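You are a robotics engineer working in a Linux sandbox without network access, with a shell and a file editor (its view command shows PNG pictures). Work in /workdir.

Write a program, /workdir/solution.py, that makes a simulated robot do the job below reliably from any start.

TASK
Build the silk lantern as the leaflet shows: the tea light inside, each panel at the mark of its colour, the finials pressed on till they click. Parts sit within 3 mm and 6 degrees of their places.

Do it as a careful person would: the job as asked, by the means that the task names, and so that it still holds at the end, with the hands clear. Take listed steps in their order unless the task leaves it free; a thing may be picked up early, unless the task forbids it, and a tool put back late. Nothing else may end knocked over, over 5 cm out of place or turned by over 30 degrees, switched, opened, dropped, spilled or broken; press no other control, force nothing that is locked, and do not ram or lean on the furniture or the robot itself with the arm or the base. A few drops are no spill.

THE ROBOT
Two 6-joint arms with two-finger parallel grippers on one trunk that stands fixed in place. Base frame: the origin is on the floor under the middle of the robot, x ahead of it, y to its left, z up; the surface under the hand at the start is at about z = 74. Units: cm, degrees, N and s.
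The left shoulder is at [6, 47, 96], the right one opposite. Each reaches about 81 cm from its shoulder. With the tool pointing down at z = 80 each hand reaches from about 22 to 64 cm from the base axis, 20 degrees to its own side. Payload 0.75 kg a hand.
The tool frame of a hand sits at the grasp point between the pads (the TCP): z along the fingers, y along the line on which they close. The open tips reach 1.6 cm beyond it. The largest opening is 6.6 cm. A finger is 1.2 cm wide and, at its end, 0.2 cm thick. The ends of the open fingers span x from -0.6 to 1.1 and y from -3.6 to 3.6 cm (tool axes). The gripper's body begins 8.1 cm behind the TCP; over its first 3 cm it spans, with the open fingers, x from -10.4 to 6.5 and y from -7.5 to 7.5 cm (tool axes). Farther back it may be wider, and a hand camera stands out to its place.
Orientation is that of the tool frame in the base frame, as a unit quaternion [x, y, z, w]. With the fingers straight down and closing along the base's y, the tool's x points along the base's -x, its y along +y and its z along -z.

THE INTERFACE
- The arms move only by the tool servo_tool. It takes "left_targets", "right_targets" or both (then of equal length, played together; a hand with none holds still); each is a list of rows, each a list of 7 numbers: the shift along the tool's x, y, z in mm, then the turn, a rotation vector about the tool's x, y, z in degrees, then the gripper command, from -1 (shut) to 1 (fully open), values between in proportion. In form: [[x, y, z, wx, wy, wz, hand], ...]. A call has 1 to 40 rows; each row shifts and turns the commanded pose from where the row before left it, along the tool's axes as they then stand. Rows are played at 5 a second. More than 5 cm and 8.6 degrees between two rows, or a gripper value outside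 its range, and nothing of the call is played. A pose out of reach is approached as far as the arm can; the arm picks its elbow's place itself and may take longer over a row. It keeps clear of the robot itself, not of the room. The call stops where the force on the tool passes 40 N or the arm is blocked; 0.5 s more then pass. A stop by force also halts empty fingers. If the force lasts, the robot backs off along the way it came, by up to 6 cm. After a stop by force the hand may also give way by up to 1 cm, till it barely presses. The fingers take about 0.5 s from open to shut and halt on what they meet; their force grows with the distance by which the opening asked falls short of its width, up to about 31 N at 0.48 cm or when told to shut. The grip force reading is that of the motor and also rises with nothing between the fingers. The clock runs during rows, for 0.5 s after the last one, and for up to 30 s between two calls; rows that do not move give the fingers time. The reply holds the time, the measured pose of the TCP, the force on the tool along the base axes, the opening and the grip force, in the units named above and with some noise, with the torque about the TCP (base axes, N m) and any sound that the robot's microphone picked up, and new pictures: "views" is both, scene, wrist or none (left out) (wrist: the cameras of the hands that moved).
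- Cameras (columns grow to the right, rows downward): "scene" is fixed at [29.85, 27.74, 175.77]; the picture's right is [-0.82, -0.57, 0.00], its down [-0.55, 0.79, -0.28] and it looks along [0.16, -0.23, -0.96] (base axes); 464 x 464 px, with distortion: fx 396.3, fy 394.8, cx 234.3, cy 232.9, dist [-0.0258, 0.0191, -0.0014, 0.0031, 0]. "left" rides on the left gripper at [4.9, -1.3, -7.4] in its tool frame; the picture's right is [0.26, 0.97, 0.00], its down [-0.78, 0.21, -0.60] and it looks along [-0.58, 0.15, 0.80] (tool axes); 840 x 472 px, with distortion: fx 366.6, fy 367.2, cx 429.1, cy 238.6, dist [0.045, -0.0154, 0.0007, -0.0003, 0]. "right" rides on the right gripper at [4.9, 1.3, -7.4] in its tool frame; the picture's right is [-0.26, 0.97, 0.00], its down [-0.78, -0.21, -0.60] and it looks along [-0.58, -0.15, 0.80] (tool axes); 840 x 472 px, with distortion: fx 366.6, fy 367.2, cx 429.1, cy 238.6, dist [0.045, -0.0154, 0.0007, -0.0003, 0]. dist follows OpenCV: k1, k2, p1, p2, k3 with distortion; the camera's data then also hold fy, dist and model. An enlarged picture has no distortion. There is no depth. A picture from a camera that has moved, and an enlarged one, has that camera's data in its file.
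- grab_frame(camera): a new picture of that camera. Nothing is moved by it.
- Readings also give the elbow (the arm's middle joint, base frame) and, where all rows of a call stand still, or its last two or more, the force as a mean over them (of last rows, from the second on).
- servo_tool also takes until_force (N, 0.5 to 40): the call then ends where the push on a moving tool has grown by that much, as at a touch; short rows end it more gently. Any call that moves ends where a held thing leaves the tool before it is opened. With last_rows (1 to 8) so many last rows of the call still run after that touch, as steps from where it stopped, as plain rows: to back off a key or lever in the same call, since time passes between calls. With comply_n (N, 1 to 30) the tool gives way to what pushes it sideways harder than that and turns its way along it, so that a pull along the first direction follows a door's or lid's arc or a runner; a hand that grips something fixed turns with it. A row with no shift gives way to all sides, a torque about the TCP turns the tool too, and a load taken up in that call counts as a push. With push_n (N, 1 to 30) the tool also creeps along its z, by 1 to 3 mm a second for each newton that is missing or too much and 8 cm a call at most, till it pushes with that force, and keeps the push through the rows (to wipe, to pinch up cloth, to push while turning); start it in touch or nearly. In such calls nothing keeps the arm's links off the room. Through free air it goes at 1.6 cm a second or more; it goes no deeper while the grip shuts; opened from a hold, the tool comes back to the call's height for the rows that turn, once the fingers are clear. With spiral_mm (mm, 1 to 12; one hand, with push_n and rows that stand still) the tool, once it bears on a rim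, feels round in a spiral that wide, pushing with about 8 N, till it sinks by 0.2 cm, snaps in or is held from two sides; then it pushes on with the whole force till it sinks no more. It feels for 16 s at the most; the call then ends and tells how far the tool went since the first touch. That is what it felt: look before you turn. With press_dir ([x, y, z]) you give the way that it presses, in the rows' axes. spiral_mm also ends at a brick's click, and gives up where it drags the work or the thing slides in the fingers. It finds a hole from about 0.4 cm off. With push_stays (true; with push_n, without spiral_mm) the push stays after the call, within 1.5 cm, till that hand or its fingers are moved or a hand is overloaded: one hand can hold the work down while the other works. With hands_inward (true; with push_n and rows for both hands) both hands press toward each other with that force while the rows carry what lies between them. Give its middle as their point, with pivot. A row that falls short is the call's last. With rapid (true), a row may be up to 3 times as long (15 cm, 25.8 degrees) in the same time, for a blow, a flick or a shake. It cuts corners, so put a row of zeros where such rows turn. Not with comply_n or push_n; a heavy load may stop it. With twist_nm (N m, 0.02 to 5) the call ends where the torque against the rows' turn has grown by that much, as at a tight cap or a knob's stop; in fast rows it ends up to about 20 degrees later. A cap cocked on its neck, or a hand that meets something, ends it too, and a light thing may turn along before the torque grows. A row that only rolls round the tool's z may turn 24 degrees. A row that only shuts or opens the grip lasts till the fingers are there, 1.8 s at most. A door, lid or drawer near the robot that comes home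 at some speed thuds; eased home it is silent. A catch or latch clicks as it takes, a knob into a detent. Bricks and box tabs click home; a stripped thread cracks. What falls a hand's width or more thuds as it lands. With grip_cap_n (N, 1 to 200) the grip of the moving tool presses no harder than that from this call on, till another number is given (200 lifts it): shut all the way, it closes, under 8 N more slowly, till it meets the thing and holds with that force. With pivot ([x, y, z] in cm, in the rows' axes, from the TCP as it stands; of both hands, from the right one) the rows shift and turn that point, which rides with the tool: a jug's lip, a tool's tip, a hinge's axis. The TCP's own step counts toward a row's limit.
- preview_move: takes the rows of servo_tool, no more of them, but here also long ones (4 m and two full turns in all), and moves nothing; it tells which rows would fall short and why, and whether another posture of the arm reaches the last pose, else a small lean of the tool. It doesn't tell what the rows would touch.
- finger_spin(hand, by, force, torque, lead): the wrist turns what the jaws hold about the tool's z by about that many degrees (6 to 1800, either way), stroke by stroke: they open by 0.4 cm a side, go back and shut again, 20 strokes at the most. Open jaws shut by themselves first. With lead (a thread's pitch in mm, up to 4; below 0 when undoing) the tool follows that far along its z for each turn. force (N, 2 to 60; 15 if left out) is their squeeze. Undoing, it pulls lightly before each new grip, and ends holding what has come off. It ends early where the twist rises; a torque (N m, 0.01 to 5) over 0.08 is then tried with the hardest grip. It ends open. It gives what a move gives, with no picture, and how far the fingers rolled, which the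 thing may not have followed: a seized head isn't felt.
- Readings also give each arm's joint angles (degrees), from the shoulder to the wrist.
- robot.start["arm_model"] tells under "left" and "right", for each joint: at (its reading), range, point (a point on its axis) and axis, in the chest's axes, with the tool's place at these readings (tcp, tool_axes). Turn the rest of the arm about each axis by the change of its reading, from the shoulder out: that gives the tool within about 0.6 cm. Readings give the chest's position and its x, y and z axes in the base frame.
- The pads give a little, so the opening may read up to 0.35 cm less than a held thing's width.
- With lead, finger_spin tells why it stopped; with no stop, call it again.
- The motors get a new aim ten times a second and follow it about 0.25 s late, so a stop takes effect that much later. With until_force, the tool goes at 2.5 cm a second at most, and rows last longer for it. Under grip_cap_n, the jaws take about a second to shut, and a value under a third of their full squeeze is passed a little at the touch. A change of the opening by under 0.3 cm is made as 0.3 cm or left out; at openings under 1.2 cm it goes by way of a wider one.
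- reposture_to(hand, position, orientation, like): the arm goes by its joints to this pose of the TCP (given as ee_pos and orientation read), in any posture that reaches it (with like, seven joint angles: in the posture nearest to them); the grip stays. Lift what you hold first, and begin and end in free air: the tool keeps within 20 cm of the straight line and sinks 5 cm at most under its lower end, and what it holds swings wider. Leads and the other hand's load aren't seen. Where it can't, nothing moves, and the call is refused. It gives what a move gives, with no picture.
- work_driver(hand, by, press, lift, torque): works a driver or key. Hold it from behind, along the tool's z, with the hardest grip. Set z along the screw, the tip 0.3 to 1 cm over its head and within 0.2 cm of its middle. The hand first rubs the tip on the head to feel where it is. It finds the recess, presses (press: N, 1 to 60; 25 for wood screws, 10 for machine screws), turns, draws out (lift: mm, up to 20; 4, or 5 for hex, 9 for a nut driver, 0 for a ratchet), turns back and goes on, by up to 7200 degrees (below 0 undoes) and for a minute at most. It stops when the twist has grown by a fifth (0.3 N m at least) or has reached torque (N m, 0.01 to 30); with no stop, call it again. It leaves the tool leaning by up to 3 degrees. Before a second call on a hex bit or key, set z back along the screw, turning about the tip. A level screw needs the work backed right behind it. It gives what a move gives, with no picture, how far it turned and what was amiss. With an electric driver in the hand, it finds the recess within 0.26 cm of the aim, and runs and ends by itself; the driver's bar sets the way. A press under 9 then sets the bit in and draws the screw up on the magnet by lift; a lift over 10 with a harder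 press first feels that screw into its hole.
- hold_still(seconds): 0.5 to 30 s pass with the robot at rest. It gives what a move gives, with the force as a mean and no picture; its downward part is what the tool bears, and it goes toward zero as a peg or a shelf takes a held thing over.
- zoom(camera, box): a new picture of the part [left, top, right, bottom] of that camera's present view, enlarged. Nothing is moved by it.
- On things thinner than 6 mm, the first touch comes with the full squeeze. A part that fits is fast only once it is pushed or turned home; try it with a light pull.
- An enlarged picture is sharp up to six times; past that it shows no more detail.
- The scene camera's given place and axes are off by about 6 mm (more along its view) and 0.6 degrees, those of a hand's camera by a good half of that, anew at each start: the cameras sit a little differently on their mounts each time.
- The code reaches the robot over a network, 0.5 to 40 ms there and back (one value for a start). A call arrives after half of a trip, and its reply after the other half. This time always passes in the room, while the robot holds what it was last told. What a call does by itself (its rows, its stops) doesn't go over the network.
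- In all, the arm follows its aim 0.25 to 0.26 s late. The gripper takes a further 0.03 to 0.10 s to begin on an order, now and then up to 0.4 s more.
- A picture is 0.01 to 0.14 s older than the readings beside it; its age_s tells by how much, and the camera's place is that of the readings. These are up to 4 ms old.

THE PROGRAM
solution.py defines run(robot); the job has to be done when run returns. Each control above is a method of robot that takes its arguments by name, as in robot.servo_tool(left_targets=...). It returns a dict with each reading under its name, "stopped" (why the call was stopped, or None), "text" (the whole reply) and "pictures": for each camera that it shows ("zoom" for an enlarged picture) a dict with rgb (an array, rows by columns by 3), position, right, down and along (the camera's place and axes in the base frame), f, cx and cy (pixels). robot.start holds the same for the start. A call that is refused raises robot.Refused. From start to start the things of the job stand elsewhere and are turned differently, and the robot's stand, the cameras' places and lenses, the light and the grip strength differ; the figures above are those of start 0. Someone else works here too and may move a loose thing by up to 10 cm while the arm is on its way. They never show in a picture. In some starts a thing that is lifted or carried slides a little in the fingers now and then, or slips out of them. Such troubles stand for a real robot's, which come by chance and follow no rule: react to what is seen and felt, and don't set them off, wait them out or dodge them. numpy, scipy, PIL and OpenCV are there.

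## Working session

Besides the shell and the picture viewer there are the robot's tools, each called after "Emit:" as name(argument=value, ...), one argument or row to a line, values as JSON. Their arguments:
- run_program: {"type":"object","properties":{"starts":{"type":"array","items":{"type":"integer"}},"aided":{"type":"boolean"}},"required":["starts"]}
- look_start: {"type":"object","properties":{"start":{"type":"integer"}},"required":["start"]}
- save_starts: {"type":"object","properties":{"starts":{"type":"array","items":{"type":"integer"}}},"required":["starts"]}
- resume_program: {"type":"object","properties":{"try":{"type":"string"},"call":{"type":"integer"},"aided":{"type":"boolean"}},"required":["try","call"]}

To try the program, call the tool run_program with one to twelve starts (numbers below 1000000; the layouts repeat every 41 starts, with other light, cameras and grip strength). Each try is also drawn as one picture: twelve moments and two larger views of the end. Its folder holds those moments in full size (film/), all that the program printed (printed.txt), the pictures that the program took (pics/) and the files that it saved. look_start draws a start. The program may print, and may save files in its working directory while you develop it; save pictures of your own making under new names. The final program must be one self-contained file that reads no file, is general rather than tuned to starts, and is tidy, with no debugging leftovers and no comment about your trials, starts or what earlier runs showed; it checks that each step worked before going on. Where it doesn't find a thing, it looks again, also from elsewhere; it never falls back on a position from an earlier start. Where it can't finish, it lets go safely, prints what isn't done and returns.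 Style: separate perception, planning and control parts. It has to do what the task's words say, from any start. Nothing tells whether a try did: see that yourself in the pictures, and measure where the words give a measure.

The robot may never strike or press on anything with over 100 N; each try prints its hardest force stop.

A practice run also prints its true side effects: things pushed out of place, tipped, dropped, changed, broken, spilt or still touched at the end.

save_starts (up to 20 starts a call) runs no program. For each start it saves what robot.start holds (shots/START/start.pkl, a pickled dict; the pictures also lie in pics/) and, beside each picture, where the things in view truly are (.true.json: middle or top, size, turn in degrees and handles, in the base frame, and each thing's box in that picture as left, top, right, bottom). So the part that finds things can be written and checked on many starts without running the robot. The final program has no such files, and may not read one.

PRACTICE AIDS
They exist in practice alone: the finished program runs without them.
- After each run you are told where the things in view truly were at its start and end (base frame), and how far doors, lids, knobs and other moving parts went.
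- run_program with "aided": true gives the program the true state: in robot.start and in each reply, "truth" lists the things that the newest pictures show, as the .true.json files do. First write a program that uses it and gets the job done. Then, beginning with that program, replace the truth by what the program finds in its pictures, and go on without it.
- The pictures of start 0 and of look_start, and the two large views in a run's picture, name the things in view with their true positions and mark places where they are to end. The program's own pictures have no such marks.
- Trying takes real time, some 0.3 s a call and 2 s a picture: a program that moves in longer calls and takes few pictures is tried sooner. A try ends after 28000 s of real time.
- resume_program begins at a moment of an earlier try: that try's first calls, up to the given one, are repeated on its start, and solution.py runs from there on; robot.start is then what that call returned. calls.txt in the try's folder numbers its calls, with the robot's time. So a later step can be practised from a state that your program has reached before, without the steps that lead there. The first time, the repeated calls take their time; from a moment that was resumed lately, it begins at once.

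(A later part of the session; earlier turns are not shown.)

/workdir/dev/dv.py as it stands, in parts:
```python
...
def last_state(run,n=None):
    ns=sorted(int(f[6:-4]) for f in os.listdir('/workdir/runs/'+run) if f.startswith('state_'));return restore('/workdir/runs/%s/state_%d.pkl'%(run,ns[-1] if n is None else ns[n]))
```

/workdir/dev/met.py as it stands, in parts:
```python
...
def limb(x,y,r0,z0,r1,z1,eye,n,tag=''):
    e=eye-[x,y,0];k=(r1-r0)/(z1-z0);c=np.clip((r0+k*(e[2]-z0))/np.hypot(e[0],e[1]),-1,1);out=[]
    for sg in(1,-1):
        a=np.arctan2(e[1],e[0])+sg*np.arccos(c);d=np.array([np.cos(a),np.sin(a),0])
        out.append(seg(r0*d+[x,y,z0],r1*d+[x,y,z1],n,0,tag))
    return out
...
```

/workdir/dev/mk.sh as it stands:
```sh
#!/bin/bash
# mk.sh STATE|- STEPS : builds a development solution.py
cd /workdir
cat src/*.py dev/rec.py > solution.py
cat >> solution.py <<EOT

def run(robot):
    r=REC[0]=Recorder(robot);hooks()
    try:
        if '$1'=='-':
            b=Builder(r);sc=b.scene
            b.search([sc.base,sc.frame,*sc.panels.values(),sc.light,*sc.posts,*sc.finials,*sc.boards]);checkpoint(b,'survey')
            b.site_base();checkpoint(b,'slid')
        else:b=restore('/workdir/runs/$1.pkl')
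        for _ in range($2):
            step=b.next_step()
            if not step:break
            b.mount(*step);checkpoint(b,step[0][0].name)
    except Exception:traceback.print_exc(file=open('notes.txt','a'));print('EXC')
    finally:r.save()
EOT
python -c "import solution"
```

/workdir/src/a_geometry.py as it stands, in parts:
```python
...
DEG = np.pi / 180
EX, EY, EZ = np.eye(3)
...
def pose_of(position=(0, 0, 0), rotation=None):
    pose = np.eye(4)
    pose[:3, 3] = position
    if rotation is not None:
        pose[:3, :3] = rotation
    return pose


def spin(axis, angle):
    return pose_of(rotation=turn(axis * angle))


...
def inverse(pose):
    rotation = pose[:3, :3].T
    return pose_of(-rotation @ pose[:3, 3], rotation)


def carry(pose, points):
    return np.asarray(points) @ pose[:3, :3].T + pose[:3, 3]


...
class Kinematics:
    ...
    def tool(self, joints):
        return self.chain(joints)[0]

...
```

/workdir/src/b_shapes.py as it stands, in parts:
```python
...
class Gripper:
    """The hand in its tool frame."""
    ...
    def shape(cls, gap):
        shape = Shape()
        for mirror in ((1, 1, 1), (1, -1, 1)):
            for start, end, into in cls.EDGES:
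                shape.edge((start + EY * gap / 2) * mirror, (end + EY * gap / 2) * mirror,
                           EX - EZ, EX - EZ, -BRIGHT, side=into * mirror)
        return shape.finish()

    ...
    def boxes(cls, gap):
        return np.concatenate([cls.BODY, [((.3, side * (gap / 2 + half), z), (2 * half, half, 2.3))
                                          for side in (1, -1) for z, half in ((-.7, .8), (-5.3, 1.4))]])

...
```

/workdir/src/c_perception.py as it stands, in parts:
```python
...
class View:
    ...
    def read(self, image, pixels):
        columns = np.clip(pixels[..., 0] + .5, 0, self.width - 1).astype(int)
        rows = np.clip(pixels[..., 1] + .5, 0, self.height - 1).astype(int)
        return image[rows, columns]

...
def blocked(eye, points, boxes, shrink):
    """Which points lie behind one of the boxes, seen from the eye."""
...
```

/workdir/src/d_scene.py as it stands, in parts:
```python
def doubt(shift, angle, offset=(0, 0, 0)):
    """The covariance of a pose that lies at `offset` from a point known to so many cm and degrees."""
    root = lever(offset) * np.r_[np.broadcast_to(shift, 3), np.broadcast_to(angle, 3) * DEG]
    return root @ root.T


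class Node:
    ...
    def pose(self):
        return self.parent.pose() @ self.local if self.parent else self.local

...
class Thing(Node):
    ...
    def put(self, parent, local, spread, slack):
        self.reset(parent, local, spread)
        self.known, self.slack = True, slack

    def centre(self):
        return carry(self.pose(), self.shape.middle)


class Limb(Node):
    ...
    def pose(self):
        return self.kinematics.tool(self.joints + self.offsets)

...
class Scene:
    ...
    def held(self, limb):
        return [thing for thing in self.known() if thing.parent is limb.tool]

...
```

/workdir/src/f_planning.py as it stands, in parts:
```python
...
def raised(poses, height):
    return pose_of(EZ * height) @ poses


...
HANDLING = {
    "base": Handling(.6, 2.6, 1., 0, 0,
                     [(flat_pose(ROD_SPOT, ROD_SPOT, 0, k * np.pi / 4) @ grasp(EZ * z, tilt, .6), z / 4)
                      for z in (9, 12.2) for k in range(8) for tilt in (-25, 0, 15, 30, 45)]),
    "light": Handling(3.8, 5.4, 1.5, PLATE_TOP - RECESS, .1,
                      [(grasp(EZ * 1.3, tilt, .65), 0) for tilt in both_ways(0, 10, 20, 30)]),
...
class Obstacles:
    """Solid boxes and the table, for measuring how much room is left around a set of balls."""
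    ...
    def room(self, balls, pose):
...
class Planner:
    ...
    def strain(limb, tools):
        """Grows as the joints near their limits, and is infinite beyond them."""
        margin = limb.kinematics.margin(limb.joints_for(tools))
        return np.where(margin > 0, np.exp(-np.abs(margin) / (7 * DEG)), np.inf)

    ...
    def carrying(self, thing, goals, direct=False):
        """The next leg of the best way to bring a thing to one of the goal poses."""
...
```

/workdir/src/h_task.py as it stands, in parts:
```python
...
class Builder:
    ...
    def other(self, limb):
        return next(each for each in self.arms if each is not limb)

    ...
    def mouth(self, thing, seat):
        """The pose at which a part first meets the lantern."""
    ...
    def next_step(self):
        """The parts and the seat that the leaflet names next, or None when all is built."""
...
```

```bash
cd /workdir && cat tmp/t17.py; cat dev/dv.py; cat dev/sh.py; ls runs; cat runs/015_start0/notes.txt | tail -70
```

```text
exec(open('dev/dv.py').read())
b=last_state('015_start0');sc=b.scene;P=b.planner
for k,(things,seat) in enumerate([b.next_step()]):
    th=things[0];leg=P.carrying(th,[sc.base.pose()@seat]);limb=leg.limb;w=b.other(limb);th.put(limb.tool,inverse(leg.grasp),doubt(.1,1),None)
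    seat=inverse(sc.base.pose())@leg.target;mouth=b.mouth(th,seat)
    tools = [raised(mouth, height) @ inverse(th.local) for height in (0, 5, -HANDLING[th.kind].entry)]
    rim = th.shape.point[th.shape.point[:, 2] < 2.5]
    print(mouth[:3,3],w.tool.pose()[:3,3],limb.tool.pose()[:3,3]);print(P.outlook(w,limb,tools,carry(raised(mouth, 1.), rim[::len(rim) // 20])))
import sys,pickle,json,time,os
for f in sorted(os.listdir('/workdir/src')):
    if f.endswith('.py') and f[0] in os.environ.get('PARTS','abcdefgh'): exec(compile(open('/workdir/src/'+f).read(),'/workdir/src/'+f,'exec'))
np.set_printoptions(precision=3,suppress=True,linewidth=220)
def pic(p): return p if 'rgb' in p else {**p,'rgb':np.ascontiguousarray(cv2.imdecode(p['png'],1)[:,:,::-1])}
def campose(p):
    u,_,v=np.linalg.svd(np.array([p['right'],p['down'],p['along']]).T);return pose_of(p['position'],u@v)
def toolpose(r,h):return pose_of(r[h+'_ee_pos'],Rotation.from_quat(r[h+'_orientation']).as_matrix())
def loadlog(run):return pickle.load(open(f'/workdir/runs/{run}/log.pkl','rb'))
def loadstart(s):return pickle.load(open(f'/workdir/shots/{s}/start.pkl','rb'))
def truth(s):
    T={}
    for c in('scene','left','right'):
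        for t in json.load(open(f'/workdir/shots/{s%41}/pics/000_{c}.true.json'))['things']:T[(t['name'],tuple(t['centre']))]=t
    return list(T.values())
def dots(im,px,hits,z=1):
    for p,h in zip(px,hits):cv2.circle(im,tuple(np.round(((p+.5)*z-.5)*16).astype(int).tolist()),14,(0,255,0) if h>.4 else (0,0,255),-1,cv2.LINE_AA,4)
def sheet(ims,cols,out,scale=1):
    ims=list(ims);ims+=[ims[0]*0]*(-len(ims)%cols);im=np.vstack([np.hstack(ims[i:i+cols]) for i in range(0,len(ims),cols)])
    cv2.imwrite(out,im if scale==1 else cv2.resize(im,None,fx=scale,fy=scale,interpolation=cv2.INTER_AREA))
def label(im,s,y=16):cv2.putText(im,s,(4,y),0,.55,(0,0,0),3);cv2.putText(im,s,(4,y),0,.55,(255,255,0),1)
def true_pose(t,shape):
    """rough pose from a truth entry (tilt direction unknown)"""
    c=np.array(t['centre'],float);n=t['name'];yaw=t['yaw']*DEG
    if 'board' in n:return flat_pose(c[0],c[1],74,yaw+np.pi/2)
    z={'base':74,'post':c[2]-4.75,'panel':c[2]-4.5,'frame':c[2]-.4,'finial':c[2]-1.05,'light':c[2]-1.9}[n.split()[-1]]
    return flat_pose(c[0],c[1],z,yaw)
def seed(scene,T):
    left={'post':list(scene.posts),'finial':list(scene.finials)}
    for t in T:
        n=t['name'];k=n.split()[-1]
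        if t['tilt']>5:continue
        th={'lantern base':scene.base,'post board':scene.boards[0],'panel board':scene.boards[1],'battery tea light':scene.light,'lantern top frame':scene.frame}.get(n)
        if th is None:th=scene.panels[n.split()[0]] if k=='panel' else left[k].pop()
        th.put(None,true_pose(t,th.shape),doubt((.05,.05,.03),(1.5,1.5,.5) if k=='panel' else (.1,.1,.5)),doubt(.2,2))
exec(open('/workdir/dev/rec.py').read())
def last_state(run,n=None):
    ns=sorted(int(f[6:-4]) for f in os.listdir('/workdir/runs/'+run) if f.startswith('state_'));return restore('/workdir/runs/%s/state_%d.pkl'%(run,ns[-1] if n is None else ns[n]))
import sys,glob,cv2,numpy as np
# sh.py run cols scale n1 n2 ... : contact sheet of fit pictures
run,cols,scale=sys.argv[1],int(sys.argv[2]),float(sys.argv[3]);fs=sorted(glob.glob(f'/workdir/runs/{run}/fit_*.jpg'))
if len(sys.argv)>4:
    want=[]
    for a in sys.argv[4:]:
        lo,_,hi=a.partition('-');want+=[f for f in fs if int(lo)<=int(f[-8:-4])<=int(hi or lo)]
    fs=want
ims=[]
for f in fs:
    im=cv2.imread(f);cv2.putText(im,f[-8:-4],(4,460),0,.8,(255,255,0),2);ims.append(im)
ims+=[ims[0]*0]*(-len(ims)%cols);im=np.vstack([np.hstack(ims[i:i+cols]) for i in range(0,len(ims),cols)])
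cv2.imwrite('/workdir/tmp/a.png',cv2.resize(im,None,fx=scale,fy=scale,interpolation=cv2.INTER_AREA if scale<1 else cv2.INTER_CUBIC))
004_start0
005_start0
006_start0
007_start1
009_start2
009_start20
010_start2
010_start20
011_start20
012_start0
012_start24
012_start37
012_start6
013_start0
013_start24
013_start37
014_start0
015_start0
64 t182.4 seated [ 0.7 -0.7 -0.1  0.  -0.1  0.1] [-5.6  7.9  9.1]
67 t185.8   fit base m 0.86 seen 2759 like 0.79 sur 7 [ 0.9 -2.4 -0.  -0.1 -0.   0. ]
67 t185.8   fit tea light m 0.93 seen 343 like 0.92 sur 0 [ 0.1 -0.  -0.3 -0.1 -0.   0. ]
67 t185.8 truth [([34.2, 2.3, 77.1], -15.0, 0)]
67 t185.8 result tea light [0.27 0.03]
67 t185.8 CHECKPOINT tea light
67 t185.8 PLAN post [ 50.35 -24.28  79.43] right tilt 30.0 [0.63 0.   8.7 ] 0 3.01
70 t195.0   fit post m 0.85 seen 765 like 0.62 sur 5 [-1.4  0.5 -1.5 -0.3  0.2  0.1]
70 t195.0 drift [ 0.01  0.02 -0.03] [0. 0. 0.]
72 t197.7   fit post m 0.79 seen 656 like 0.57 sur 2 [-0.  -0.5 -0.2 -0.2 -0.2 -0.2]
72 t197.7 drift [-0.    0.01 -0.03] [-0.  0.  0.]
73 t199.3 close [ 0.2 -1.  -5.5 -0.1  0.   0. ]
74 t200.3 close [ 1.1  1.1  0.1 -0.1 -0.1  0.2]
75 t201.4 gap 2.11
75 t201.4 held [ 1.3  0.9  0.3  0.  -0.2 -0.4]
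76 t203.0 watch [46.78 16.38 97.51] [-0.59 -0.48 -0.66]
81 t224.2   fit base m 0.83 seen 1131 like 0.27 sur 16 [-0.1  3.7  2.5  0.5  0.1 -0.2]
81 t224.2   fit post m 0.76 seen 532 like 0.63 sur 2 [-0.2  0.4  0.5  0.1 -0.3  0.2]
83 t226.6   fit base m 0.81 seen 1353 like 0.80 sur 1 [-0.4 -0.7  0.  -0.1 -0.1  0. ]
83 t226.6   fit post m 0.86 seen 1075 like 0.53 sur 8 [-1.1 -0.8  0.6 -0.3 -0.   0.1]
84 t227.9   fit base m 0.81 seen 1095 like 0.30 sur 3 [-0.2  0.   0.4  0.1  0.   0. ]
84 t227.9   fit post m 0.77 seen 516 like 0.59 sur 2 [ 0.4  0.4 -0.3  0.2 -0.3  0.1]
84 t227.9 settle [  0.4  -1.  -10.9   0.1   0.1  -0.3] [0 0 1 0 0 1]
85 t229.2 settle [ -0.6  -1.4 -11.6  -0.2   0.2   0.1] [0 0 1 0 0 1]
86 t230.2 settle [ -1.9  -2.5 -14.   -0.6   0.2   0.1] [0 0 1 0 0 1]
87 t231.1 settle [ -1.6  -2.8 -10.7  -0.6   0.2  -0. ] [1 0 1 0 0 1]
88 t232.0 settle [ 0.2 -0.6 -7.  -0.3 -0.  -0.2] [1 0 1 0 0 1]
89 t234.0 thread [-0.   1.4 -1.8  0.2 -0.3  0. ] [ 4.7 13.3  2.8]
92 t237.2   fit base m 0.81 seen 1366 like 0.84 sur 1 [ 0.3  0.1 -0.1 -0.   0.   0. ]
92 t237.2   fit post m 0.89 seen 1074 like 0.59 sur 2 [ 0.7  0.  -0.3  0.9 -1.1  0.3]
93 t238.5   fit base m 0.82 seen 1119 like 0.28 sur 4 [-0.5 -0.1  0.7  0.1  0.1 -0. ]
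93 t238.5   fit post m 0.73 seen 524 like 0.57 sur 4 [-0.1 -0.2 -0.6 -0.3  0.4  0.1]
93 t238.5 settle [-0.4  0.5 -9.7 -0.   0.1  0. ] [0 0 1 0 0 1]
94 t241.3 thread [-0.  -0.2 -5.2  0.4 -0.2 -0.2] [ 5.8 15.4  0.5]
95 t244.3 STOPPED stopped in row 6 (right hand): the force on the tool changed by as much as was asked; the commanded pose now lies on the row's line, as far along as the tool got
95 t244.3 TEXT stopped in row 6 (right hand): the force on the tool changed by as much as was asked; the commanded pose now lies on the row's line, as far along as the tool got
96 t245.1 lowered [-0.9 -0.4 95.4  0.1  0.1 -0.2] [-2.  -3.2  2.3]
98 t256.0 seated [-1.5 -0.3  1.1 -0.2  0.2 -0.4] [-1.5 -1.8  5.9]
101 t259.5   fit base m 0.88 seen 2963 like 0.88 sur 7 [-1.1  0.4  1.4  0.3  0.1 -0.3]
101 t259.5   fit post m 0.84 seen 579 like 0.78 sur 2 [ 0.2 -0.  -0.7 -0.   0.  -0.6]
101 t259.5 truth [([37.4, 8.4, 80.1], -164.0, 0)]
101 t259.5 result post [0.52 0.62]
101 t259.5 CHECKPOINT post
101 t259.5 PLAN post [ 50.62 -18.19  79.33] right tilt 8.0 [0.4 0.  8.9] 0 0.32
105 t278.4   fit post m 0.77 seen 618 like 0.58 sur 1 [-0.4 -0.5  0.4  0.1 -0.  -0.2]
105 t278.4 drift [-0.   -0.01  0.01] [ 0.   0.  -0.1]
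107 t280.9   fit post m 0.74 seen 776 like 0.51 sur 2 [-0.2  0.1  0.7 -0.   0.1  0.2]
107 t280.9 drift [-0.   -0.01  0.03] [ 0.  0. -0.]
108 t282.6 close [ 2.2  2.2 -4.5  0.2 -0.2  0.3]
109 t283.6 close [ 2.3  1.8  1.8  0.4 -0.4 -0. ]
110 t284.7 gap 2.11
110 t284.7 held [ 1.4  0.5 -1.6 -0.2  0.   0.1]
115 t309.8   fit base m 0.79 seen 1508 like 0.19 sur 2 [ 0.2  0.6  0.8  0.2  0.1 -0.2]
115 t309.8   fit post m 0.80 seen 853 like 0.11 sur 2 [ 1.3 -0.8  1.1 -0.8 -0.4 -0.1]
Traceback (most recent call last):
  File "solution.py", line 2092, in run
    b.mount(*step);checkpoint(b,step[0][0].name)
    ~~~~~~~^^^^^^^
  File "solution.py", line 2001, in mount
    return self.put_in(thing, leg.limb, inverse(scene.base.pose()) @ leg.target)
           ~~~~~~~~~~~^^^^^^^^^^^^^^^^^^^^^^^^^^^^^^^^^^^^^^^^^^^^^^^^^^^^^^^^^^
  File "solution.py", line 1959, in put_in
    self.thread(thing, limb, seat)
    ~~~~~~~~~~~^^^^^^^^^^^^^^^^^^^
  File "solution.py", line 1942, in thread
    self.look(limb, base, *self.neighbours(thing, seat), thing)
    ~~~~~~~~~^^^^^^^^^^^^^^^^^^^^^^^^^^^^^^^^^^^^^^^^^^^^^^^^^^
  File "solution.py", line 1771, in look
    raise Trouble(f"the {thing.name} is not where it was")
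<run_path>.Trouble: the base is not where it was
```

View /workdir/start0/pics/000_scene.png

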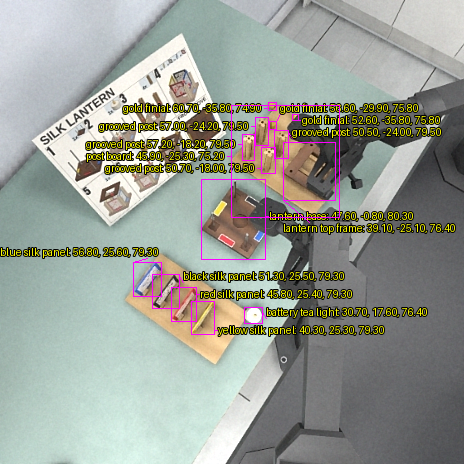

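```bash
cd /workdir && cat > tmp/t18.py <<'EOF'
exec(open('dev/dv.py').read())
b=last_state('015_start0');sc=b.scene;P=b.planner
things,seat=b.next_step()
th=things[0];leg=P.carrying(th,[sc.base.pose()@seat]);worker=leg.limb;limb=b.other(worker);th.put(worker.tool,inverse(leg.grasp),doubt(.1,1),None)
seat=inverse(sc.base.pose())@leg.target;mouth=b.mouth(th,seat)
tools = [raised(mouth, height) @ inverse(th.local) for height in (0, 5, -HANDLING[th.kind].entry)]
rim = th.shape.point[th.shape.point[:, 2] < 2.5]
points=carry(raised(mouth, 1.), rim[::len(rim) // 20]);self=P
print(tools[0])
lens, middle = self.eyes.lenses[limb.name], points.mean(axis=0)
home = np.arctan2(*(limb.kinematics.shoulder - middle)[1::-1])
aim = spin(EX, np.arctan2(100 - lens.centre[1], lens.focal[1]))
cameras = np.array([
    pose_of(middle) @ spin(EZ, home + bearing * DEG) @ spin(EY, -rise * DEG) @ pose_of(EX * distance)
    @ spin(EY, -np.pi / 2) for bearing in range(-90, 91, 18) for rise in (25, 38, 50) for distance in (19, 24, 30)])
rolls = np.array([spin(EZ, k * np.pi / 6) @ aim for k in range(12)])
stands = np.concatenate([[limb.tool.pose()], (cameras[:, None] @ rolls).reshape(-1, 4, 4) @ inverse(limb.camera.local)])
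print(len(stands),(self.strain(limb, stands) < .6).sum(),((stands[:, 1, 3] - middle[1]) * limb.kinematics.side > 7).sum())
stands = stands[(self.strain(limb, stands) < .6) & ((stands[:, 1, 3] - middle[1]) * limb.kinematics.side > 7)]
eyes = (stands @ limb.camera.local)[:, :3, 3]
solids = self.scene.solids(but=(limb, worker, *self.scene.held(worker)))
solids += [(Gripper.boxes(worker.gap), tool) for tool in tools]
obstacles, balls = Obstacles(solids), Gripper.balls(Gripper.OPEN)
for k in range(0,len(stands),4):
    hid=[blocked(carry(inverse(pose), eyes[k]), carry(inverse(pose), points), boxes, 0).mean() for boxes, pose in solids]
    print(stands[k,:3,3],stands[k,:3,2],np.round(hid,1)[-3:],max(hid[:-3]),obstacles.room(balls, stands[k]))
EOF
python tmp/t18.py
```

```text
[[ 0.95   0.283  0.134 39.96 ]
 [ 0.28  -0.959  0.041 -1.39 ]
 [ 0.14  -0.001 -0.99  95.569]
 [ 0.     0.     0.     1.   ]]
1189 758 565
[46.949 16.452 97.033] [-0.586 -0.476 -0.656] [0.  0.  0.4] 0.0 3.0
[48.354  8.217 97.35 ] [-0.458 -0.663 -0.592] [0.  0.  0.8] 0.0 3.0
[45.448  7.69  90.099] [-0.468 -0.863 -0.191] [0.  0.  0.4] 0.0 -0.885931124357949
[48.147 11.33  92.212] [-0.468 -0.863 -0.191] [0.  0.  0.4] 0.0 0.04033727469106407
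[50.14  16.111 95.628] [-0.362 -0.888 -0.282] [0.  0.  0.4] 0.0 3.0
[43.713  7.442 93.118] [-0.31  -0.818 -0.484] [0.  0.  0.8] 0.0 1.622568312101259
[46.059 10.607 96.196] [-0.31  -0.818 -0.484] [0.  0.  0.8] 0.0 3.0
[44.971  8.137 99.566] [-0.254 -0.573 -0.779] [0.  0.  0.8] 0.0 1.9151607246960327
[ 47.787  11.935 103.26 ] [-0.254 -0.573 -0.779] [0.  0.  0.8] 0.0 3.0
[43.786  8.537 99.653] [-0.147 -0.66  -0.737] [0. 0. 1.] 0.0 1.550536700336083
[ 43.46    6.098 101.46 ] [-0.149 -0.432 -0.89 ] [0. 0. 1.] 0.0 -0.672060744439825
[ 45.757   9.197 106.056] [-0.149 -0.432 -0.89 ] [0. 0. 1.] 0.0 2.5673546178780042
[43.958  8.427 89.901] [-0.314 -0.936 -0.157] [0.  0.  0.6] 0.0 -0.8990624512865427
[45.258  5.82  94.314] [-0.484 -0.695 -0.531] [0.  0.  0.6] 0.0 1.5942953580596195
[41.815 12.742 94.42 ] [-0.017 -0.914 -0.406] [0.  0.  0.6] 0.0 3.0
[46.708 12.019 92.551] [-0.439 -0.878 -0.191] [0.  0.  0.6] 0.0 1.0485009935230338
[45.388 10.123 97.307] [-0.376 -0.687 -0.622] [0.  0.  0.6] 0.0 3.0
[44.305 18.295 95.628] [-0.07  -0.957 -0.282] [0.  0.  0.7] 0.0 3.0
[49.192 16.366 96.217] [-0.521 -0.806 -0.282] [0.  0.  0.7] 0.0 3.0
[ 45.605  15.689 100.041] [-0.24  -0.716 -0.655] [0.  0.  0.7] 0.0 3.0
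[42.243  8.236 92.352] [-0.157 -0.901 -0.405] [0.  0.  0.8] 0.0 0.6954041959640065
[41.275 11.134 97.35 ] [ 0.019 -0.806 -0.592] [0.  0.  0.8] 0.0 3.0
[46.295 10.788 95.726] [-0.418 -0.814 -0.405] [0.  0.  0.8] 0.0 3.0
[44.652  7.932 99.861] [-0.325 -0.536 -0.779] [0.  0.  0.8] 0.0 2.8187980947448485
[43.629 16.283 99.89 ] [-0.042 -0.874 -0.484] [0.  0.  0.8] 0.0 3.0
[ 48.477  14.234 100.402] [-0.493 -0.723 -0.484] [0.  0.  0.8] 0.0 3.0
[ 44.63   12.785 103.727] [-0.187 -0.558 -0.808] [0.  0.  0.8] 0.0 3.0
[43.455  6.927 94.116] [-0.264 -0.785 -0.56 ] [0. 0. 1.] 0.0 1.2906935667988588
[44.477  9.974 97.947] [-0.264 -0.785 -0.56 ] [0. 0. 1.] 0.0 3.0
[ 41.046   6.709 101.46 ] [-0.009 -0.457 -0.89 ] [0. 0. 1.] 0.0 0.1526552366253493
[ 45.704  13.63  102.543] [-0.264 -0.785 -0.56 ] [0. 0. 1.] 0.0 3.0
[ 42.273  10.365 106.056] [-0.009 -0.457 -0.89 ] [0. 0. 1.] 0.0 3.0
[39.234  9.    90.099] [ 0.128 -0.973 -0.191] [0. 0. 1.] 0.0 0.72609983648505
[43.441  7.613 92.986] [-0.283 -0.869 -0.406] [0. 0. 1.] 0.0 2.015803727033899
[38.564  6.788 94.855] [ 0.13  -0.772 -0.622] [0. 0. 1.] 0.0 0.9612562235165703
[40.844 13.608 92.014] [-0.009 -0.987 -0.157] [0. 0. 1.] 0.0 -0.4882953886221377
[42.885 11.531 96.427] [-0.246 -0.811 -0.531] [0. 0. 1.] 0.0 3.0
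[37.481 17.957 96.956] [ 0.266 -0.874 -0.406] [0. 0. 1.] 0.0 3.0
[42.358 18.781 95.087] [-0.147 -0.971 -0.191] [0. 0. 1.] 0.0 3.0
[41.688 16.57  99.843] [-0.145 -0.77  -0.622] [0. 0. 1.] 0.0 3.0
[37.976  7.779 93.118] [ 0.23  -0.844 -0.484] [0. 0. 1.] 0.0 -0.43652581428000314
[43.22   7.329 93.629] [-0.246 -0.84  -0.484] [0. 0. 1.] 0.0 1.354087473206348
[38.014 11.719 96.196] [ 0.23  -0.844 -0.484] [0. 0. 1.] 0.0 3.0
[43.258 11.269 96.708] [-0.246 -0.84  -0.484] [0. 0. 1.] 0.0 3.0
[ 40.047   8.702 100.033] [-0.006 -0.589 -0.808] [0. 0. 1.] 0.0 1.8245743911264447
[38.06  16.447 99.89 ] [ 0.23  -0.844 -0.484] [0. 0. 1.] 0.0 3.0
[ 43.303  15.997 100.402] [-0.246 -0.84  -0.484] [0. 0. 1.] 0.0 3.0
[ 40.092  13.429 103.727] [-0.006 -0.589 -0.808] [0. 0. 1.] 0.0 3.0
[39.218  7.343 94.257] [ 0.13  -0.802 -0.584] [0.  0.  0.9] 0.0 -0.30801725537591973
[37.996  9.825 98.712] [ 0.231 -0.725 -0.648] [0.1 0.  0.9] 0.0 2.0321093235224694
[43.238  9.277 99.129] [-0.245 -0.721 -0.648] [0.1 0.  0.9] 0.0 2.6443240977273232
[ 40.021   6.075 101.841] [-0.004 -0.408 -0.913] [0.1 0.  0.9] 0.0 -2.2757648095035896
[ 39.286  14.413 102.683] [ 0.13  -0.802 -0.584] [0.1 0.  0.9] 0.0 3.0
[ 43.483  11.932 104.731] [-0.281 -0.615 -0.737] [0.1 0.  0.9] 0.0 3.0
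[ 38.598  10.4   106.056] [ 0.133 -0.437 -0.89 ] [0.1 0.  0.9] 0.0 2.1271328692043063
[39.068  8.92  90.438] [ 0.161 -0.968 -0.191] [0. 0. 1.] 0.0 -0.27051846193595963
[39.114  6.609 95.194] [ 0.1   -0.777 -0.622] [0. 0. 1.] 0.0 0.02555178016240503
[36.237 13.043 92.014] [ 0.296 -0.942 -0.157] [0. 0. 1.] 0.0 1.6812494936899887
[38.821 11.698 96.427] [ 0.017 -0.847 -0.531] [0. 0. 1.] 0.0 3.0
[32.075 16.908 95.628] [ 0.506 -0.815 -0.282] [0. 0. 1.] 0.0 3.0
[37.164 18.219 96.217] [ 0.052 -0.958 -0.282] [0. 0. 1.] 0.0 3.0
[ 34.659  15.563 100.041] [ 0.226 -0.721 -0.655] [0. 0. 1.] 0.0 3.0
[37.773  8.155 92.18 ] [ 0.278 -0.884 -0.376] [0. 0. 1.] 0.0 0.6901562546955066
[40.639  5.913 96.017] [-0.025 -0.714 -0.7  ] [0. 0. 1.] 0.0 -0.6715314745279544
[39.256 11.564 96.708] [ 0.026 -0.875 -0.484] [0. 0. 1.] 0.0 3.0
[ 36.995   8.13  100.033] [ 0.176 -0.562 -0.808] [0. 0. 1.] 0.0 1.6932590271981196
[35.174 16.424 98.952] [ 0.278 -0.884 -0.376] [0. 0. 1.] 0.0 3.0
[ 38.04   14.182 102.789] [-0.025 -0.714 -0.7  ] [0. 0. 1.] 0.0 3.0
[ 32.914  12.99  102.278] [ 0.429 -0.571 -0.7  ] [0. 0. 1.] 0.0 3.0
[34.468  7.316 99.653] [ 0.447 -0.507 -0.737] [0.1 0.  1. ] 0.0 -0.5956869439584922
[ 40.421   8.585 100.135] [-0.077 -0.672 -0.737] [0.1 0.  1. ] 0.0 0.0485960291005072
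[ 33.312  10.995 104.249] [ 0.447 -0.507 -0.737] [0.2 0.  1. ] 0.0 2.4562991570687447
[ 37.483  13.962 102.924] [ 0.109 -0.805 -0.584] [0.2 0.  1. ] 0.0 3.0
[ 38.069   9.932 106.297] [-0.    -0.457 -0.889] [0.2 0.  1. ] 0.0 2.005097248255047
[33.437  6.407 90.099] [ 0.676 -0.712 -0.191] [0. 0. 1.] 0.0 1.967921433591231
[37.531  6.909 94.314] [ 0.278 -0.801 -0.531] [0. 0. 1.] 0.0 0.8461331235818201
[33.369 11.726 92.551] [ 0.452 -0.871 -0.191] [0. 0. 1.] 0.0 3.0
[30.469  7.781 95.838] [ 0.665 -0.525 -0.531] [0. 0. 1.] 0.0 3.0
[30.215 16.156 95.087] [ 0.452 -0.871 -0.191] [0. 0. 1.] 0.0 3.0
[30.973 13.973 99.843] [ 0.335 -0.708 -0.622] [0. 0. 1.] 0.0 3.0
[36.407  7.459 92.647] [ 0.413 -0.816 -0.405] [0. 0. 1.] 0.0 0.7675494837090797
[30.852  7.89  96.196] [ 0.682 -0.548 -0.484] [0. 0. 1.] 0.0 3.0
[36.095  9.949 97.941] [ 0.216 -0.777 -0.592] [0. 0. 1.] 0.0 2.3542590800272096
[32.865  6.091 99.566] [ 0.466 -0.418 -0.779] [0. 0. 1.] 0.0 -0.03974978569583365
[28.778 12.951 99.124] [ 0.636 -0.657 -0.405] [0. 0. 1.] 0.0 3.0
[ 33.393  12.722 102.789] [ 0.197 -0.686 -0.7  ] [0. 0. 1.] 0.0 3.0
[ 28.886  10.004 102.278] [ 0.584 -0.41  -0.7  ] [0. 0. 1.] 0.0 3.0
[ 37.387   8.135 100.135] [ 0.135 -0.663 -0.737] [0.1 0.  1. ] 0.0 -0.7093020072461895
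[ 30.297  10.817 102.683] [ 0.576 -0.572 -0.584] [0.1 0.  1. ] 0.0 3.0
[ 35.318  10.018 105.673] [ 0.104 -0.556 -0.825] [0.1 0.  1. ] 0.0 1.2870187450421844
[ 30.755   7.38  105.255] [ 0.491 -0.28  -0.825] [0.1 0.  1. ] 0.0 0.8409875884544178
[29.71   8.943 92.551] [ 0.699 -0.689 -0.191] [0. 0. 1.] 0.0 2.9171725285803256
[23.41   9.842 94.748] [ 0.863 -0.468 -0.191] [0. 0. 1.] 0.0 3.0
[27.005 12.43  97.635] [ 0.537 -0.74  -0.406] [0. 0. 1.] 0.0 3.0
[23.803  7.533 98.374] [ 0.795 -0.293 -0.531] [0. 0. 1.] 0.0 3.0
[30.752  8.17  95.726] [ 0.645 -0.649 -0.405] [0. 0. 1.] 0.0 3.0
[24.965  8.689 99.124] [ 0.808 -0.428 -0.405] [0. 0. 1.] 0.0 3.0
[ 29.163   8.54  103.555] [ 0.409 -0.474 -0.779] [0. 0. 1.] 0.0 3.0
[30.965  6.189 97.947] [ 0.666 -0.493 -0.56 ] [0. 0. 1.] 0.0 3.0
[ 29.104   9.392 102.924] [ 0.561 -0.587 -0.584] [0. 0. 1.] 0.0 3.0
[ 31.947   6.477 106.297] [ 0.268 -0.37  -0.889] [0. 0. 1.] 0.0 1.776514501455417
[22.743  7.649 96.217] [ 0.806 -0.521 -0.282] [0.  0.  0.7] 0.0 3.0
[ 24.874   6.934 100.402] [ 0.723 -0.493 -0.484] [0.  0.  0.9] 0.0 3.0
```

```bash
cd /workdir && python - <<'EOF'
import re
p='src/f_planning.py';s=open(p).read()
old=s[s.index("        solids = self.scene.solids(but=(limb, worker, *self.scene.held(worker)))"):]
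new='''        solids = self.scene.solids(but=(limb, worker, *self.scene.held(worker)))
        hands = [(Gripper.boxes(worker.gap), tool) for tool in tools]
        obstacles, balls = Obstacles(solids + hands), Gripper.balls(Gripper.OPEN)
        for k in np.argsort(-worth)[:300]:
            hidden = np.any([blocked(carry(inverse(pose), eyes[k]), carry(inverse(pose), points), boxes, 0)
                             for boxes, pose in solids + hands[:1]], axis=0)
            if hidden.mean() < .3 and obstacles.room(balls, stands[k]) > 2.5:
                return stands[k]
        return None
'''
s=s.replace(old,new);open(p,'w').write(s)
EOF
python tmp/t17.py; dev/mk.sh 013_start0/state_47 6
```

```text
[40.348 -1.266 86.668] [46.949 16.452 97.033] [34.365  7.495 87.615]
[[ 0.65   0.484 -0.586 46.949]
 [ 0.207 -0.855 -0.476 16.452]
 [-0.731  0.188 -0.656 97.033]
 [ 0.     0.     0.     1.   ]]
```

Emit:
resume_program(
  try="013_start0",
  call=47,
  aided=true,
)

```text
start 0: the program ran to its end; ended at 624 s after 265 calls; force stops 0; side effects: none; picture: runs/016_start0/film.png
truly, at the start (base frame, cm): lantern base middle [47.6, -0.8, 80.3], turned -178.0 degrees; grooved post middle [50.7, -18.0, 79.5], turned -92.0 degrees; grooved post middle [57.2, -18.2, 79.5], turned -92.0 degrees; grooved post middle [50.5, -24.0, 79.5], turned -92.0 degrees; grooved post middle [57.0, -24.2, 79.5], turned -92.0 degrees; battery tea light middle [30.7, 17.6, 76.4], turned 99.0 degrees; red silk panel middle [45.8, 25.4, 79.3], turned -89.0 degrees; blue silk panel middle [56.8, 25.6, 79.3], turned -89.0 degrees; black silk panel middle [51.3, 25.5, 79.3], turned -89.0 degrees; yellow silk panel middle [40.3, 25.3, 79.3], turned -89.0 degrees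; lantern top frame middle [39.1, -25.1, 76.4], turned -92.0 degrees; gold finial middle [52.0, -28.4, 75.8], turned 79.0 degrees; gold finial middle [56.6, -29.9, 75.8], turned 88.0 degrees; gold finial middle [52.6, -35.8, 75.8], turned -164.0 degrees; gold finial middle [60.7, -35.8, 74.9], turned -90.0 degrees; post board middle [45.9, -25.3, 75.2], turned -92.0 degrees
truly, at the end (base frame, cm): lantern base middle [33.9, 2.5, 80.3], turned -162.0 degrees; grooved post middle [40.2, -0.7, 80.1], turned -162.0 degrees; grooved post middle [30.8, -3.9, 80.1], turned 18.0 degrees; grooved post middle [37.1, 8.8, 80.1], turned -161.0 degrees; grooved post middle [27.6, 5.7, 80.1], turned -73.0 degrees; battery tea light middle [34.0, 2.4, 77.1], turned -2.0 degrees; red silk panel middle [45.8, 25.4, 79.3], turned -89.0 degrees; blue silk panel middle [56.8, 25.6, 79.3], turned -89.0 degrees; yellow silk panel middle [40.3, 25.3, 79.3], turned -89.0 degrees; lantern top frame middle [39.1, -25.1, 76.4], turned -92.0 degrees; gold finial middle [52.0, -28.4, 75.8], turned 79.0 degrees; gold finial middle [56.5, -29.9, 75.8], turned 88.0 degrees; gold finial middle [52.6, -35.8, 75.8], turned -164.0 degrees; gold finial middle [60.7, -35.8, 74.9], turned -90.0 degrees; panel board middle [45.9, 25.4, 75.3], turned -89.0 degrees; post board middle [45.9, -25.3, 75.2], turned -92.0 degrees
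calls 312 pictures 53 t 624.3 real 478 s, in calls 441 s
```

```bash
cd /workdir && grep -v "  fit" runs/016_start0/notes.txt | cut -c1-170
```

```text
47 t146.3 PLAN tea light [31.11 17.34 75.36] left tilt -0.0 [0.3 0.  2.3] 0 0.54
50 t156.8 drift [ 0.   -0.01  0.02] [ 0. -0.  0.]
52 t159.4 drift [ 0.01 -0.02  0.04] [ 0. -0. -0.]
53 t160.8 close [-2.1  2.2 -8.3  0.5  0.2  0.2]
54 t161.8 close [-1.1  0.4  0.1 -0.1  0.   0. ]
55 t162.9 gap 3.6
55 t162.9 held [ 1.2 -0.4 -0.8  0.1 -0.1  0.2]
59 t174.6 settle [  3.3   1.6 -10.8   0.2  -0.4  -0.2] [0 1 0 1 0 0]
60 t175.5 settle [-1.1 -0.1 -7.  -0.2 -0.2  0.2] [1 1 0 1 0 1]
61 t177.3 down 0.7 0.71
63 t179.9 PLAN tea light [46.86 48.11 74.95] left tilt -0.0 [0.3 0.  2.3] 0 0.09
66 t183.2 drift [-0.   -0.03  0.05] [-0.  -0.1  0.1]
68 t185.8 drift [ 0.   -0.02  0.06] [-0.  -0.1  0. ]
69 t187.3 close [ 1.8 -0.7 -7.4 -0.  -0.4 -0.1]
70 t188.2 close [-1.8  0.2  0.1 -0.   0.3  0.1]
71 t189.8 gap 3.6
71 t189.8 held [ 3.3  1.  -0.3  0.   0.5 -0. ]
75 t199.4 settle [  1.3  -0.2 -11.2   0.1  -0.2  -0. ] [1 1 0 1 0 1]
76 t200.4 settle [-0.9 -1.  -9.3 -0.1  0.3 -0.1] [0 1 0 1 0 0]
77 t202.3 down 0.93 0.97
79 t205.0 PLAN tea light [48.79 53.11 74.95] left tilt -0.0 [0.3 0.  2.3] 0 0.09
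82 t208.7 drift [-0.03 -0.02  0.06] [ 0.  -0.  -0.1]
84 t211.2 drift [-0.03 -0.02  0.07] [ 0.1 -0.1 -0.3]
85 t212.5 close [ 0.8  0.5 -7.7 -0.   0.1  0.1]
86 t213.5 close [ 0.5  0.1  1.3 -0.1  0.   0.2]
87 t215.1 gap 3.6
87 t215.1 held [-0.5 -1.2 -1.2  0.2 -0.2 -0.2]
91 t224.1 settle [ 2.8  0.5 -9.9  0.2 -0.4 -0.2] [0 1 0 1 0 0]
92 t226.0 down 0.99 1.02
94 t228.7 PLAN tea light [46.47 48.87 74.95] left tilt -0.0 [0.3 0.  2.3] 0 0.09
97 t232.0 drift [-0.02 -0.03  0.05] [-0.  -0.1 -0.4]
99 t234.7 drift [-0.01 -0.04  0.06] [-0.  -0.1 -0.6]
100 t236.1 close [-1.9 -0.  -6.8  0.1  0.1 -0. ]
101 t237.0 close [-4.5 -0.  -1.9 -0.   0.8 -0.2]
102 t238.0 close [-0.2  0.7  0.3 -0.1 -0.4  0.1]
103 t239.6 gap 3.6
103 t239.6 held [-1.6  1.  -0.3  0.  -1.  -0.3]
107 t246.3 settle [ 1.2  0.8 -9.8 -0.  -0.2 -0.2] [0 1 0 1 0 0]
108 t248.2 down 0.98 0.97
110 t250.9 CHECKPOINT tea light
110 t250.9 PLAN tea light [48.09 52.96 74.95] left tilt -0.0 [0.3 0.  2.3] 0 0.09
113 t255.4 drift [-0.   -0.01  0.05] [ 0. -0.  1.]
115 t258.1 drift [-0.01 -0.01  0.06] [ 0.  -0.   0.9]
116 t259.5 close [ 0.3  0.7 -6.5  0.1 -0.2 -0.2]
117 t260.4 close [-2.6 -0.4 -2.6 -0.2  0.5 -0. ]
118 t261.4 close [ 0.1 -1.2  2.3 -0.1 -0.2  0.2]
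119 t262.5 gap 3.6
119 t262.5 held [ 0.2 -1.  -2.4 -0.  -0.2 -0.3]
123 t268.1 settle [  2.5   0.6 -10.9   0.2  -0.2  -0.1] [0 1 0 1 0 0]
124 t270.1 down 1.09 1.13
126 t272.8 PLAN tea light [46.49 48.9  74.95] left tilt -0.0 [0.3 0.  2.3] 0 0.09
129 t276.1 drift [-0.02 -0.03  0.03] [-0.  -0.1 -0.7]
131 t278.7 drift [-0.02 -0.02  0.05] [-0.  -0.1  0.6]
132 t280.1 close [-1.  -0.1 -7.2 -0.1  0.3  0.1]
133 t281.1 close [ 0.1 -0.3 -0.6 -0.1 -0.1 -0. ]
134 t282.7 gap 3.6
134 t282.7 held [ 2.3 -0.1  0.5 -0.3  0.2  0.3]
140 t300.1 settle [ 3.7 -3.3 -8.6 -0.6 -0.2  0.2] [1 1 0 1 0 1]
141 t301.5 settle [ 0.2  0.  -5.2 -0.1  0.2  0.3] [1 1 0 0 0 1]
142 t303.2 thread [ 1.1 -1.2 -1.2 -0.2 -0.4 -0.2] [-4.4  4.8  5.2]
145 t306.6 settle [ -0.4  -1.  -10.7  -0.2   0.2   0.3] [1 1 0 0 0 1]
146 t308.1 settle [-0.3  0.6 -8.8  0.1  0.2  0.2] [1 1 0 0 0 0]
147 t310.3 thread [ 1.4 -2.3 -0.4 -0.5 -0.4  0.1] [-3.7  4.9  8.7]
150 t313.7 settle [  0.6  -1.9 -11.7  -0.3  -0.1  -0.1] [1 1 0 0 0 1]
151 t315.2 settle [-0.  -1.  -9.1 -0.1 -0.1  0. ] [1 1 0 0 0 1]
152 t317.3 thread [ 1.3 -1.  -1.4 -0.2  0.   0. ] [-4.2  6.5  6.1]
155 t320.7 settle [  0.5  -2.3 -12.2  -0.2   0.   -0.1] [0 1 0 1 0 1]
156 t322.2 settle [-0.5 -0.1 -8.  -0.2 -0.  -0.1] [0 1 0 0 0 1]
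157 t324.4 thread [ 0.7 -1.5 -1.2  0.1 -0.1  0.1] [-4.3  8.3  5.8]
160 t327.8 settle [  0.6  -1.4 -11.7   0.2   0.4   0. ] [1 1 0 0 0 1]
161 t329.3 settle [ 0.2  0.9 -7.9  0.  -0.   0.2] [1 1 0 0 1 1]
162 t331.4 thread [ 1.  -1.8 -0.9 -0.2 -0.1 -0.1] [ 0.6 -1.   2.8]
165 t334.8 settle [ -0.3  -1.1 -12.5  -0.1   0.1  -0.1] [0 1 0 1 0 1]
166 t336.4 settle [-0.7 -0.8 -9.6 -0.1  0.1 -0. ] [0 1 0 0 0 1]
167 t337.3 settle [-0.9  1.2 -6.   0.2  0.1  0.2] [0 1 0 0 0 1]
168 t338.2 settle [-0.6  0.6 -4.1  0.  -0.  -0.2] [0 1 0 1 1 0]
169 t340.0 thread [ 0.4 -0.6 -3.6  0.1  0.1  0.2] [-1.  -0.3  2.6]
170 t341.1 seated [ 0.3 -0.6  0.1 -0.   0.   0.1] [-2.   2.3  7.6]
173 t344.6 truth [([34.0, 2.6, 77.1], -3.0, 0)]
173 t344.6 result tea light [0.65 0.09]
173 t344.6 CHECKPOINT tea light
173 t344.6 PLAN post [ 50.36 -24.28  79.42] right tilt 30.0 [0.63 0.   8.7 ] 0 3.13
176 t353.9 drift [-0.01  0.01 -0.03] [-0. -0. -0.]
178 t356.4 drift [-0.01  0.01 -0.03] [-0. -0. -0.]
179 t357.9 close [-3.8 -1.7 -9.8 -0.2  0.7 -0.1]
180 t358.9 close [-1.7  1.7 -1.4  0.2 -0.5 -0.3]
181 t359.9 close [ 0.4 -1.1 -0.7  0.3 -0.9 -0.4]
182 t361.1 gap 2.11
182 t361.1 held [-1.2  1.1  0.1 -1.2  0.4 -0.1]
183 t362.6 watch [40.57 15.88 95.2 ] [-0.33 -0.71 -0.62]
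191 t389.4 settle [  2.3   3.7 -10.4   1.1   0.3  -0.4] [0 0 1 0 0 1]
192 t390.8 settle [ -0.9  -0.  -16.   -0.4   0.2   0.1] [0 0 1 1 0 1]
193 t391.7 settle [-1.  -1.6 -9.3 -0.6  0.2  0. ] [0 0 1 1 0 1]
194 t392.7 settle [ 0.1  0.9 -3.4 -0.  -0.3 -0.1] [1 0 1 0 0 1]
195 t393.6 settle [-1.   0.4 -3.9 -0.   0.3  0. ] [1 0 1 0 0 1]
196 t394.5 settle [ 1.   0.   3.9  0.  -0.   0.1] [1 0 1 1 0 1]
198 t397.2 settle [  1.    2.4 -11.3   0.4  -0.1  -0.1] [1 1 1 0 0 1]
199 t398.2 settle [ 0.2 -1.4 -7.1  0.  -0.1 -0.1] [1 1 1 0 0 1]
200 t399.1 settle [ 0.6 -1.5 -2.5  0.1 -0.2 -0.1] [1 1 1 0 0 1]
202 t401.6 settle [ -0.9  -2.2 -14.4  -0.7   0.2   0. ] [0 1 1 0 0 1]
203 t402.5 settle [ 0.   0.1 -9.3  0.  -0.  -0. ] [0 1 1 0 1 0]
204 t404.7 thread [ 2.8 -2.2  0.4 -0.3 -0.7  0.2] [ 2.3  7.2 12.1]
208 t409.4 settle [  4.    3.2 -12.7   0.4  -2.2  -0.3] [1 1 1 0 0 1]
209 t410.9 settle [-0.1  1.  -8.1  0.6 -0.3 -0.1] [1 1 1 0 0 1]
210 t411.8 settle [ 0.   1.1 -5.2  0.8 -0.4  0.1] [1 1 1 0 0 1]
211 t412.8 settle [-0.2 -0.5  0.6  0.5 -0.1  0.3] [1 1 1 0 0 1]
213 t415.2 settle [  2.    0.8 -12.9  -0.4  -0.1  -0. ] [1 1 1 0 0 1]
214 t416.2 settle [ 0.4  0.6 -5.8 -0.1 -0.   0.3] [0 1 1 0 0 1]
215 t418.1 thread [ 2.3  2.   0.2  0.6 -0.3 -0.3] [-0.4  3.   6.4]
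219 t422.9 settle [  0.7   0.6 -12.4  -0.   -0.   -0.1] [0 1 1 1 0 1]
220 t424.2 settle [-0.7  0.6 -9.9 -0.  -0.  -0.1] [0 1 1 0 0 1]
221 t425.2 settle [-0.2  0.5 -5.7 -0.1 -0.1  0.1] [1 1 1 0 0 1]
222 t427.2 thread [ 0.  -0.9 -7.  -0.1  0.2 -0.2] [-0.2 -0.8  2.1]
223 t432.4 lowered [ 0.2  1.7 12.7  0.3 -0.3  0.3] [-0.6  0.4  3.9]
224 t434.6 seated [ 0.2  1.8  0.3  0.4 -0.5  0.4] [-4.7 -8.8  6.6]
227 t438.0 truth [([37.3, 8.9, 80.1], -163.0, 0)]
227 t438.0 result post [0.86 0.09]
227 t438.0 CHECKPOINT post
227 t438.0 PLAN post [ 50.63 -18.22  79.32] right tilt 8.0 [0.4 0.  8.9] 0 0.38
231 t457.1 drift [-0.   -0.01  0.02] [-0.   0.  -0.1]
233 t459.7 drift [ 0.   -0.01  0.04] [-0.  0.  0.]
234 t461.1 close [ 1.1  0.3 -6.5 -0.  -0.4  0.2]
235 t462.1 close [-1.5  0.7 -1.6  0.1  0.   0. ]
236 t463.0 close [-0.3 -0.4 -0.2  0.2 -0.1 -0.2]
237 t464.2 gap 2.11
237 t464.2 held [-0.6 -0.2  0.  -0.1  0.2  0.2]
238 t465.7 watch [40.85 16.2  96.05] [-0.32 -0.71 -0.62]
244 t485.0 settle [ 1.9  1.7 -9.3 -0.1 -0.1  0.2] [0 1 1 1 0 1]
245 t486.4 settle [ 0.3  0.9 -4.3  0.1 -0.1 -0.2] [0 1 1 0 0 0]
246 t487.3 settle [-0.5  0.8 -2.8  0.1 -0.1  0.1] [0 1 1 0 0 1]
248 t489.8 settle [ 1.2  0.3 -8.9  0.  -0.1 -0.3] [1 1 1 0 0 0]
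249 t490.8 settle [ 1.1  0.7 -3.4  0.4 -0.3  0.1] [1 1 1 0 0 1]
250 t491.7 settle [-0.2 -1.   0.9  0.3 -0.1  0. ] [0 1 1 0 0 0]
252 t494.2 settle [  0.6  -1.  -13.1  -0.3   0.    0.1] [0 1 1 1 0 0]
253 t495.1 settle [ 0.6  0.5 -7.5  0.1 -0.3  0.1] [0 1 1 0 0 0]
254 t497.1 thread [ 1.1 -0.5 -5.6 -0.3  0.2  0.1] [1.1 2.6 2.4]
255 t503.8 lowered [ 0.3 -1.2  7.3 -0.2 -0.1 -0.2] [2.6 1.6 3. ]
256 t505.4 seated [ 0.3 -0.9  0.7 -0.2  0.  -0.2] [ 0.7 -0.3 10.2]
259 t508.8 truth [([40.3, -0.8, 80.1], -164.0, 0)]
259 t508.8 result post [0.82 0.19]
259 t508.8 CHECKPOINT post
259 t508.8 PLAN post [ 56.89 -24.54  79.37] right tilt 8.0 [0.4 0.  8.9] 0 0.37
263 t527.0 drift [-0.02 -0.01 -0.01] [ 0.  -0.   0.1]
265 t529.6 drift [-0.02 -0.01  0.01] [ 0.  -0.   0.1]
266 t531.0 close [-1.  -1.1 -9.2 -0.1  0.2 -0. ]
267 t532.0 close [-1.2 -1.  -0.5 -0.   0.1 -0.2]
268 t533.1 gap 2.11
268 t533.1 held [-0.1 -1.7  0.3  0.1 -0.2  0.3]
269 t534.7 watch [40.8  16.16 96.11] [-0.32 -0.71 -0.62]
274 t546.0 settle [ 2.2  2.4 -7.7  0.3 -0.2  0.1] [1 1 1 0 0 0]
275 t547.4 settle [-0.5  0.5 -4.2  0.3 -0.1 -0. ] [0 1 1 0 0 0]
276 t548.4 settle [-1.5  0.3  1.2  0.3  0.1 -0. ] [0 1 1 0 0 0]
278 t550.9 settle [  1.7   0.3 -11.6  -0.1   0.2   0. ] [1 1 1 1 0 1]
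279 t551.8 settle [ 0.   1.2 -8.6  0.1  0.1 -0. ] [0 1 1 1 0 0]
280 t552.8 settle [-1.5 -2.2 -5.3 -0.4  0.1  0.1] [0 1 1 1 0 0]
281 t553.7 settle [ 0.1  0.6 -0.4  0.4 -0.3 -0.1] [1 1 1 0 1 0]
282 t555.0 thread [-0.6  0.  -2.7 -0.5  0.3  0.2] [2.  2.  3.9]
283 t561.8 lowered [-4.7 -3.7  7.4 -0.6  0.5 -0.1] [0.3 2.  3.3]
284 t563.4 seated [-4.3 -2.6  0.7 -0.4  0.5 -0.1] [ 1.7  1.2 13.8]
287 t566.8 truth [([27.6, 5.7, 80.1], -73.0, 0)]
287 t566.8 result post [0.65 1.35]
287 t566.8 CHECKPOINT post
287 t566.8 PLAN post [ 57.17 -18.5   79.37] right tilt 8.0 [0.4 0.  8.9] 0 0.26
291 t583.3 drift [-0.02 -0.    0.02] [-0.  -0.   0.2]
293 t585.9 drift [-0.02 -0.    0.03] [-0.  -0.   0.1]
294 t587.3 close [-2.8 -1.3 -9.  -0.2  0.4  0.1]
295 t588.3 close [-0.1  0.2 -2.3  0.6 -0.7  0.2]
296 t589.2 close [-0.1 -0.3 -1.4  0.1 -0.9 -0.3]
298 t591.3 gap 2.11
298 t591.3 held [ 0.7  0.1 -0.2  0.6  0.7  0.2]
299 t592.9 watch [40.81 16.15 96.14] [-0.32 -0.71 -0.62]
305 t610.2 settle [  1.3   1.1 -15.1  -0.2   0.2  -0.1] [1 1 1 0 0 1]
306 t611.5 settle [ -0.1   0.4 -10.6  -0.    0.3   0.4] [0 1 1 1 0 1]
307 t613.9 thread [ 0.4  0.1 -5.7  0.2 -0.2 -0.8] [0.3 1.2 2. ]
308 t619.1 lowered [-0.3  0.4  8.2  0.2  0.2  0.1] [-0.1  1.1  2.2]
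309 t620.9 seated [-0.9  1.1  0.3  0.4  0.4 -0.1] [ 0.5  0.4 14.2]
312 t624.3 truth [([30.8, -3.9, 80.1], 18.0, 0)]
312 t624.3 result post [0.59 0.39]
312 t624.3 CHECKPOINT post
```

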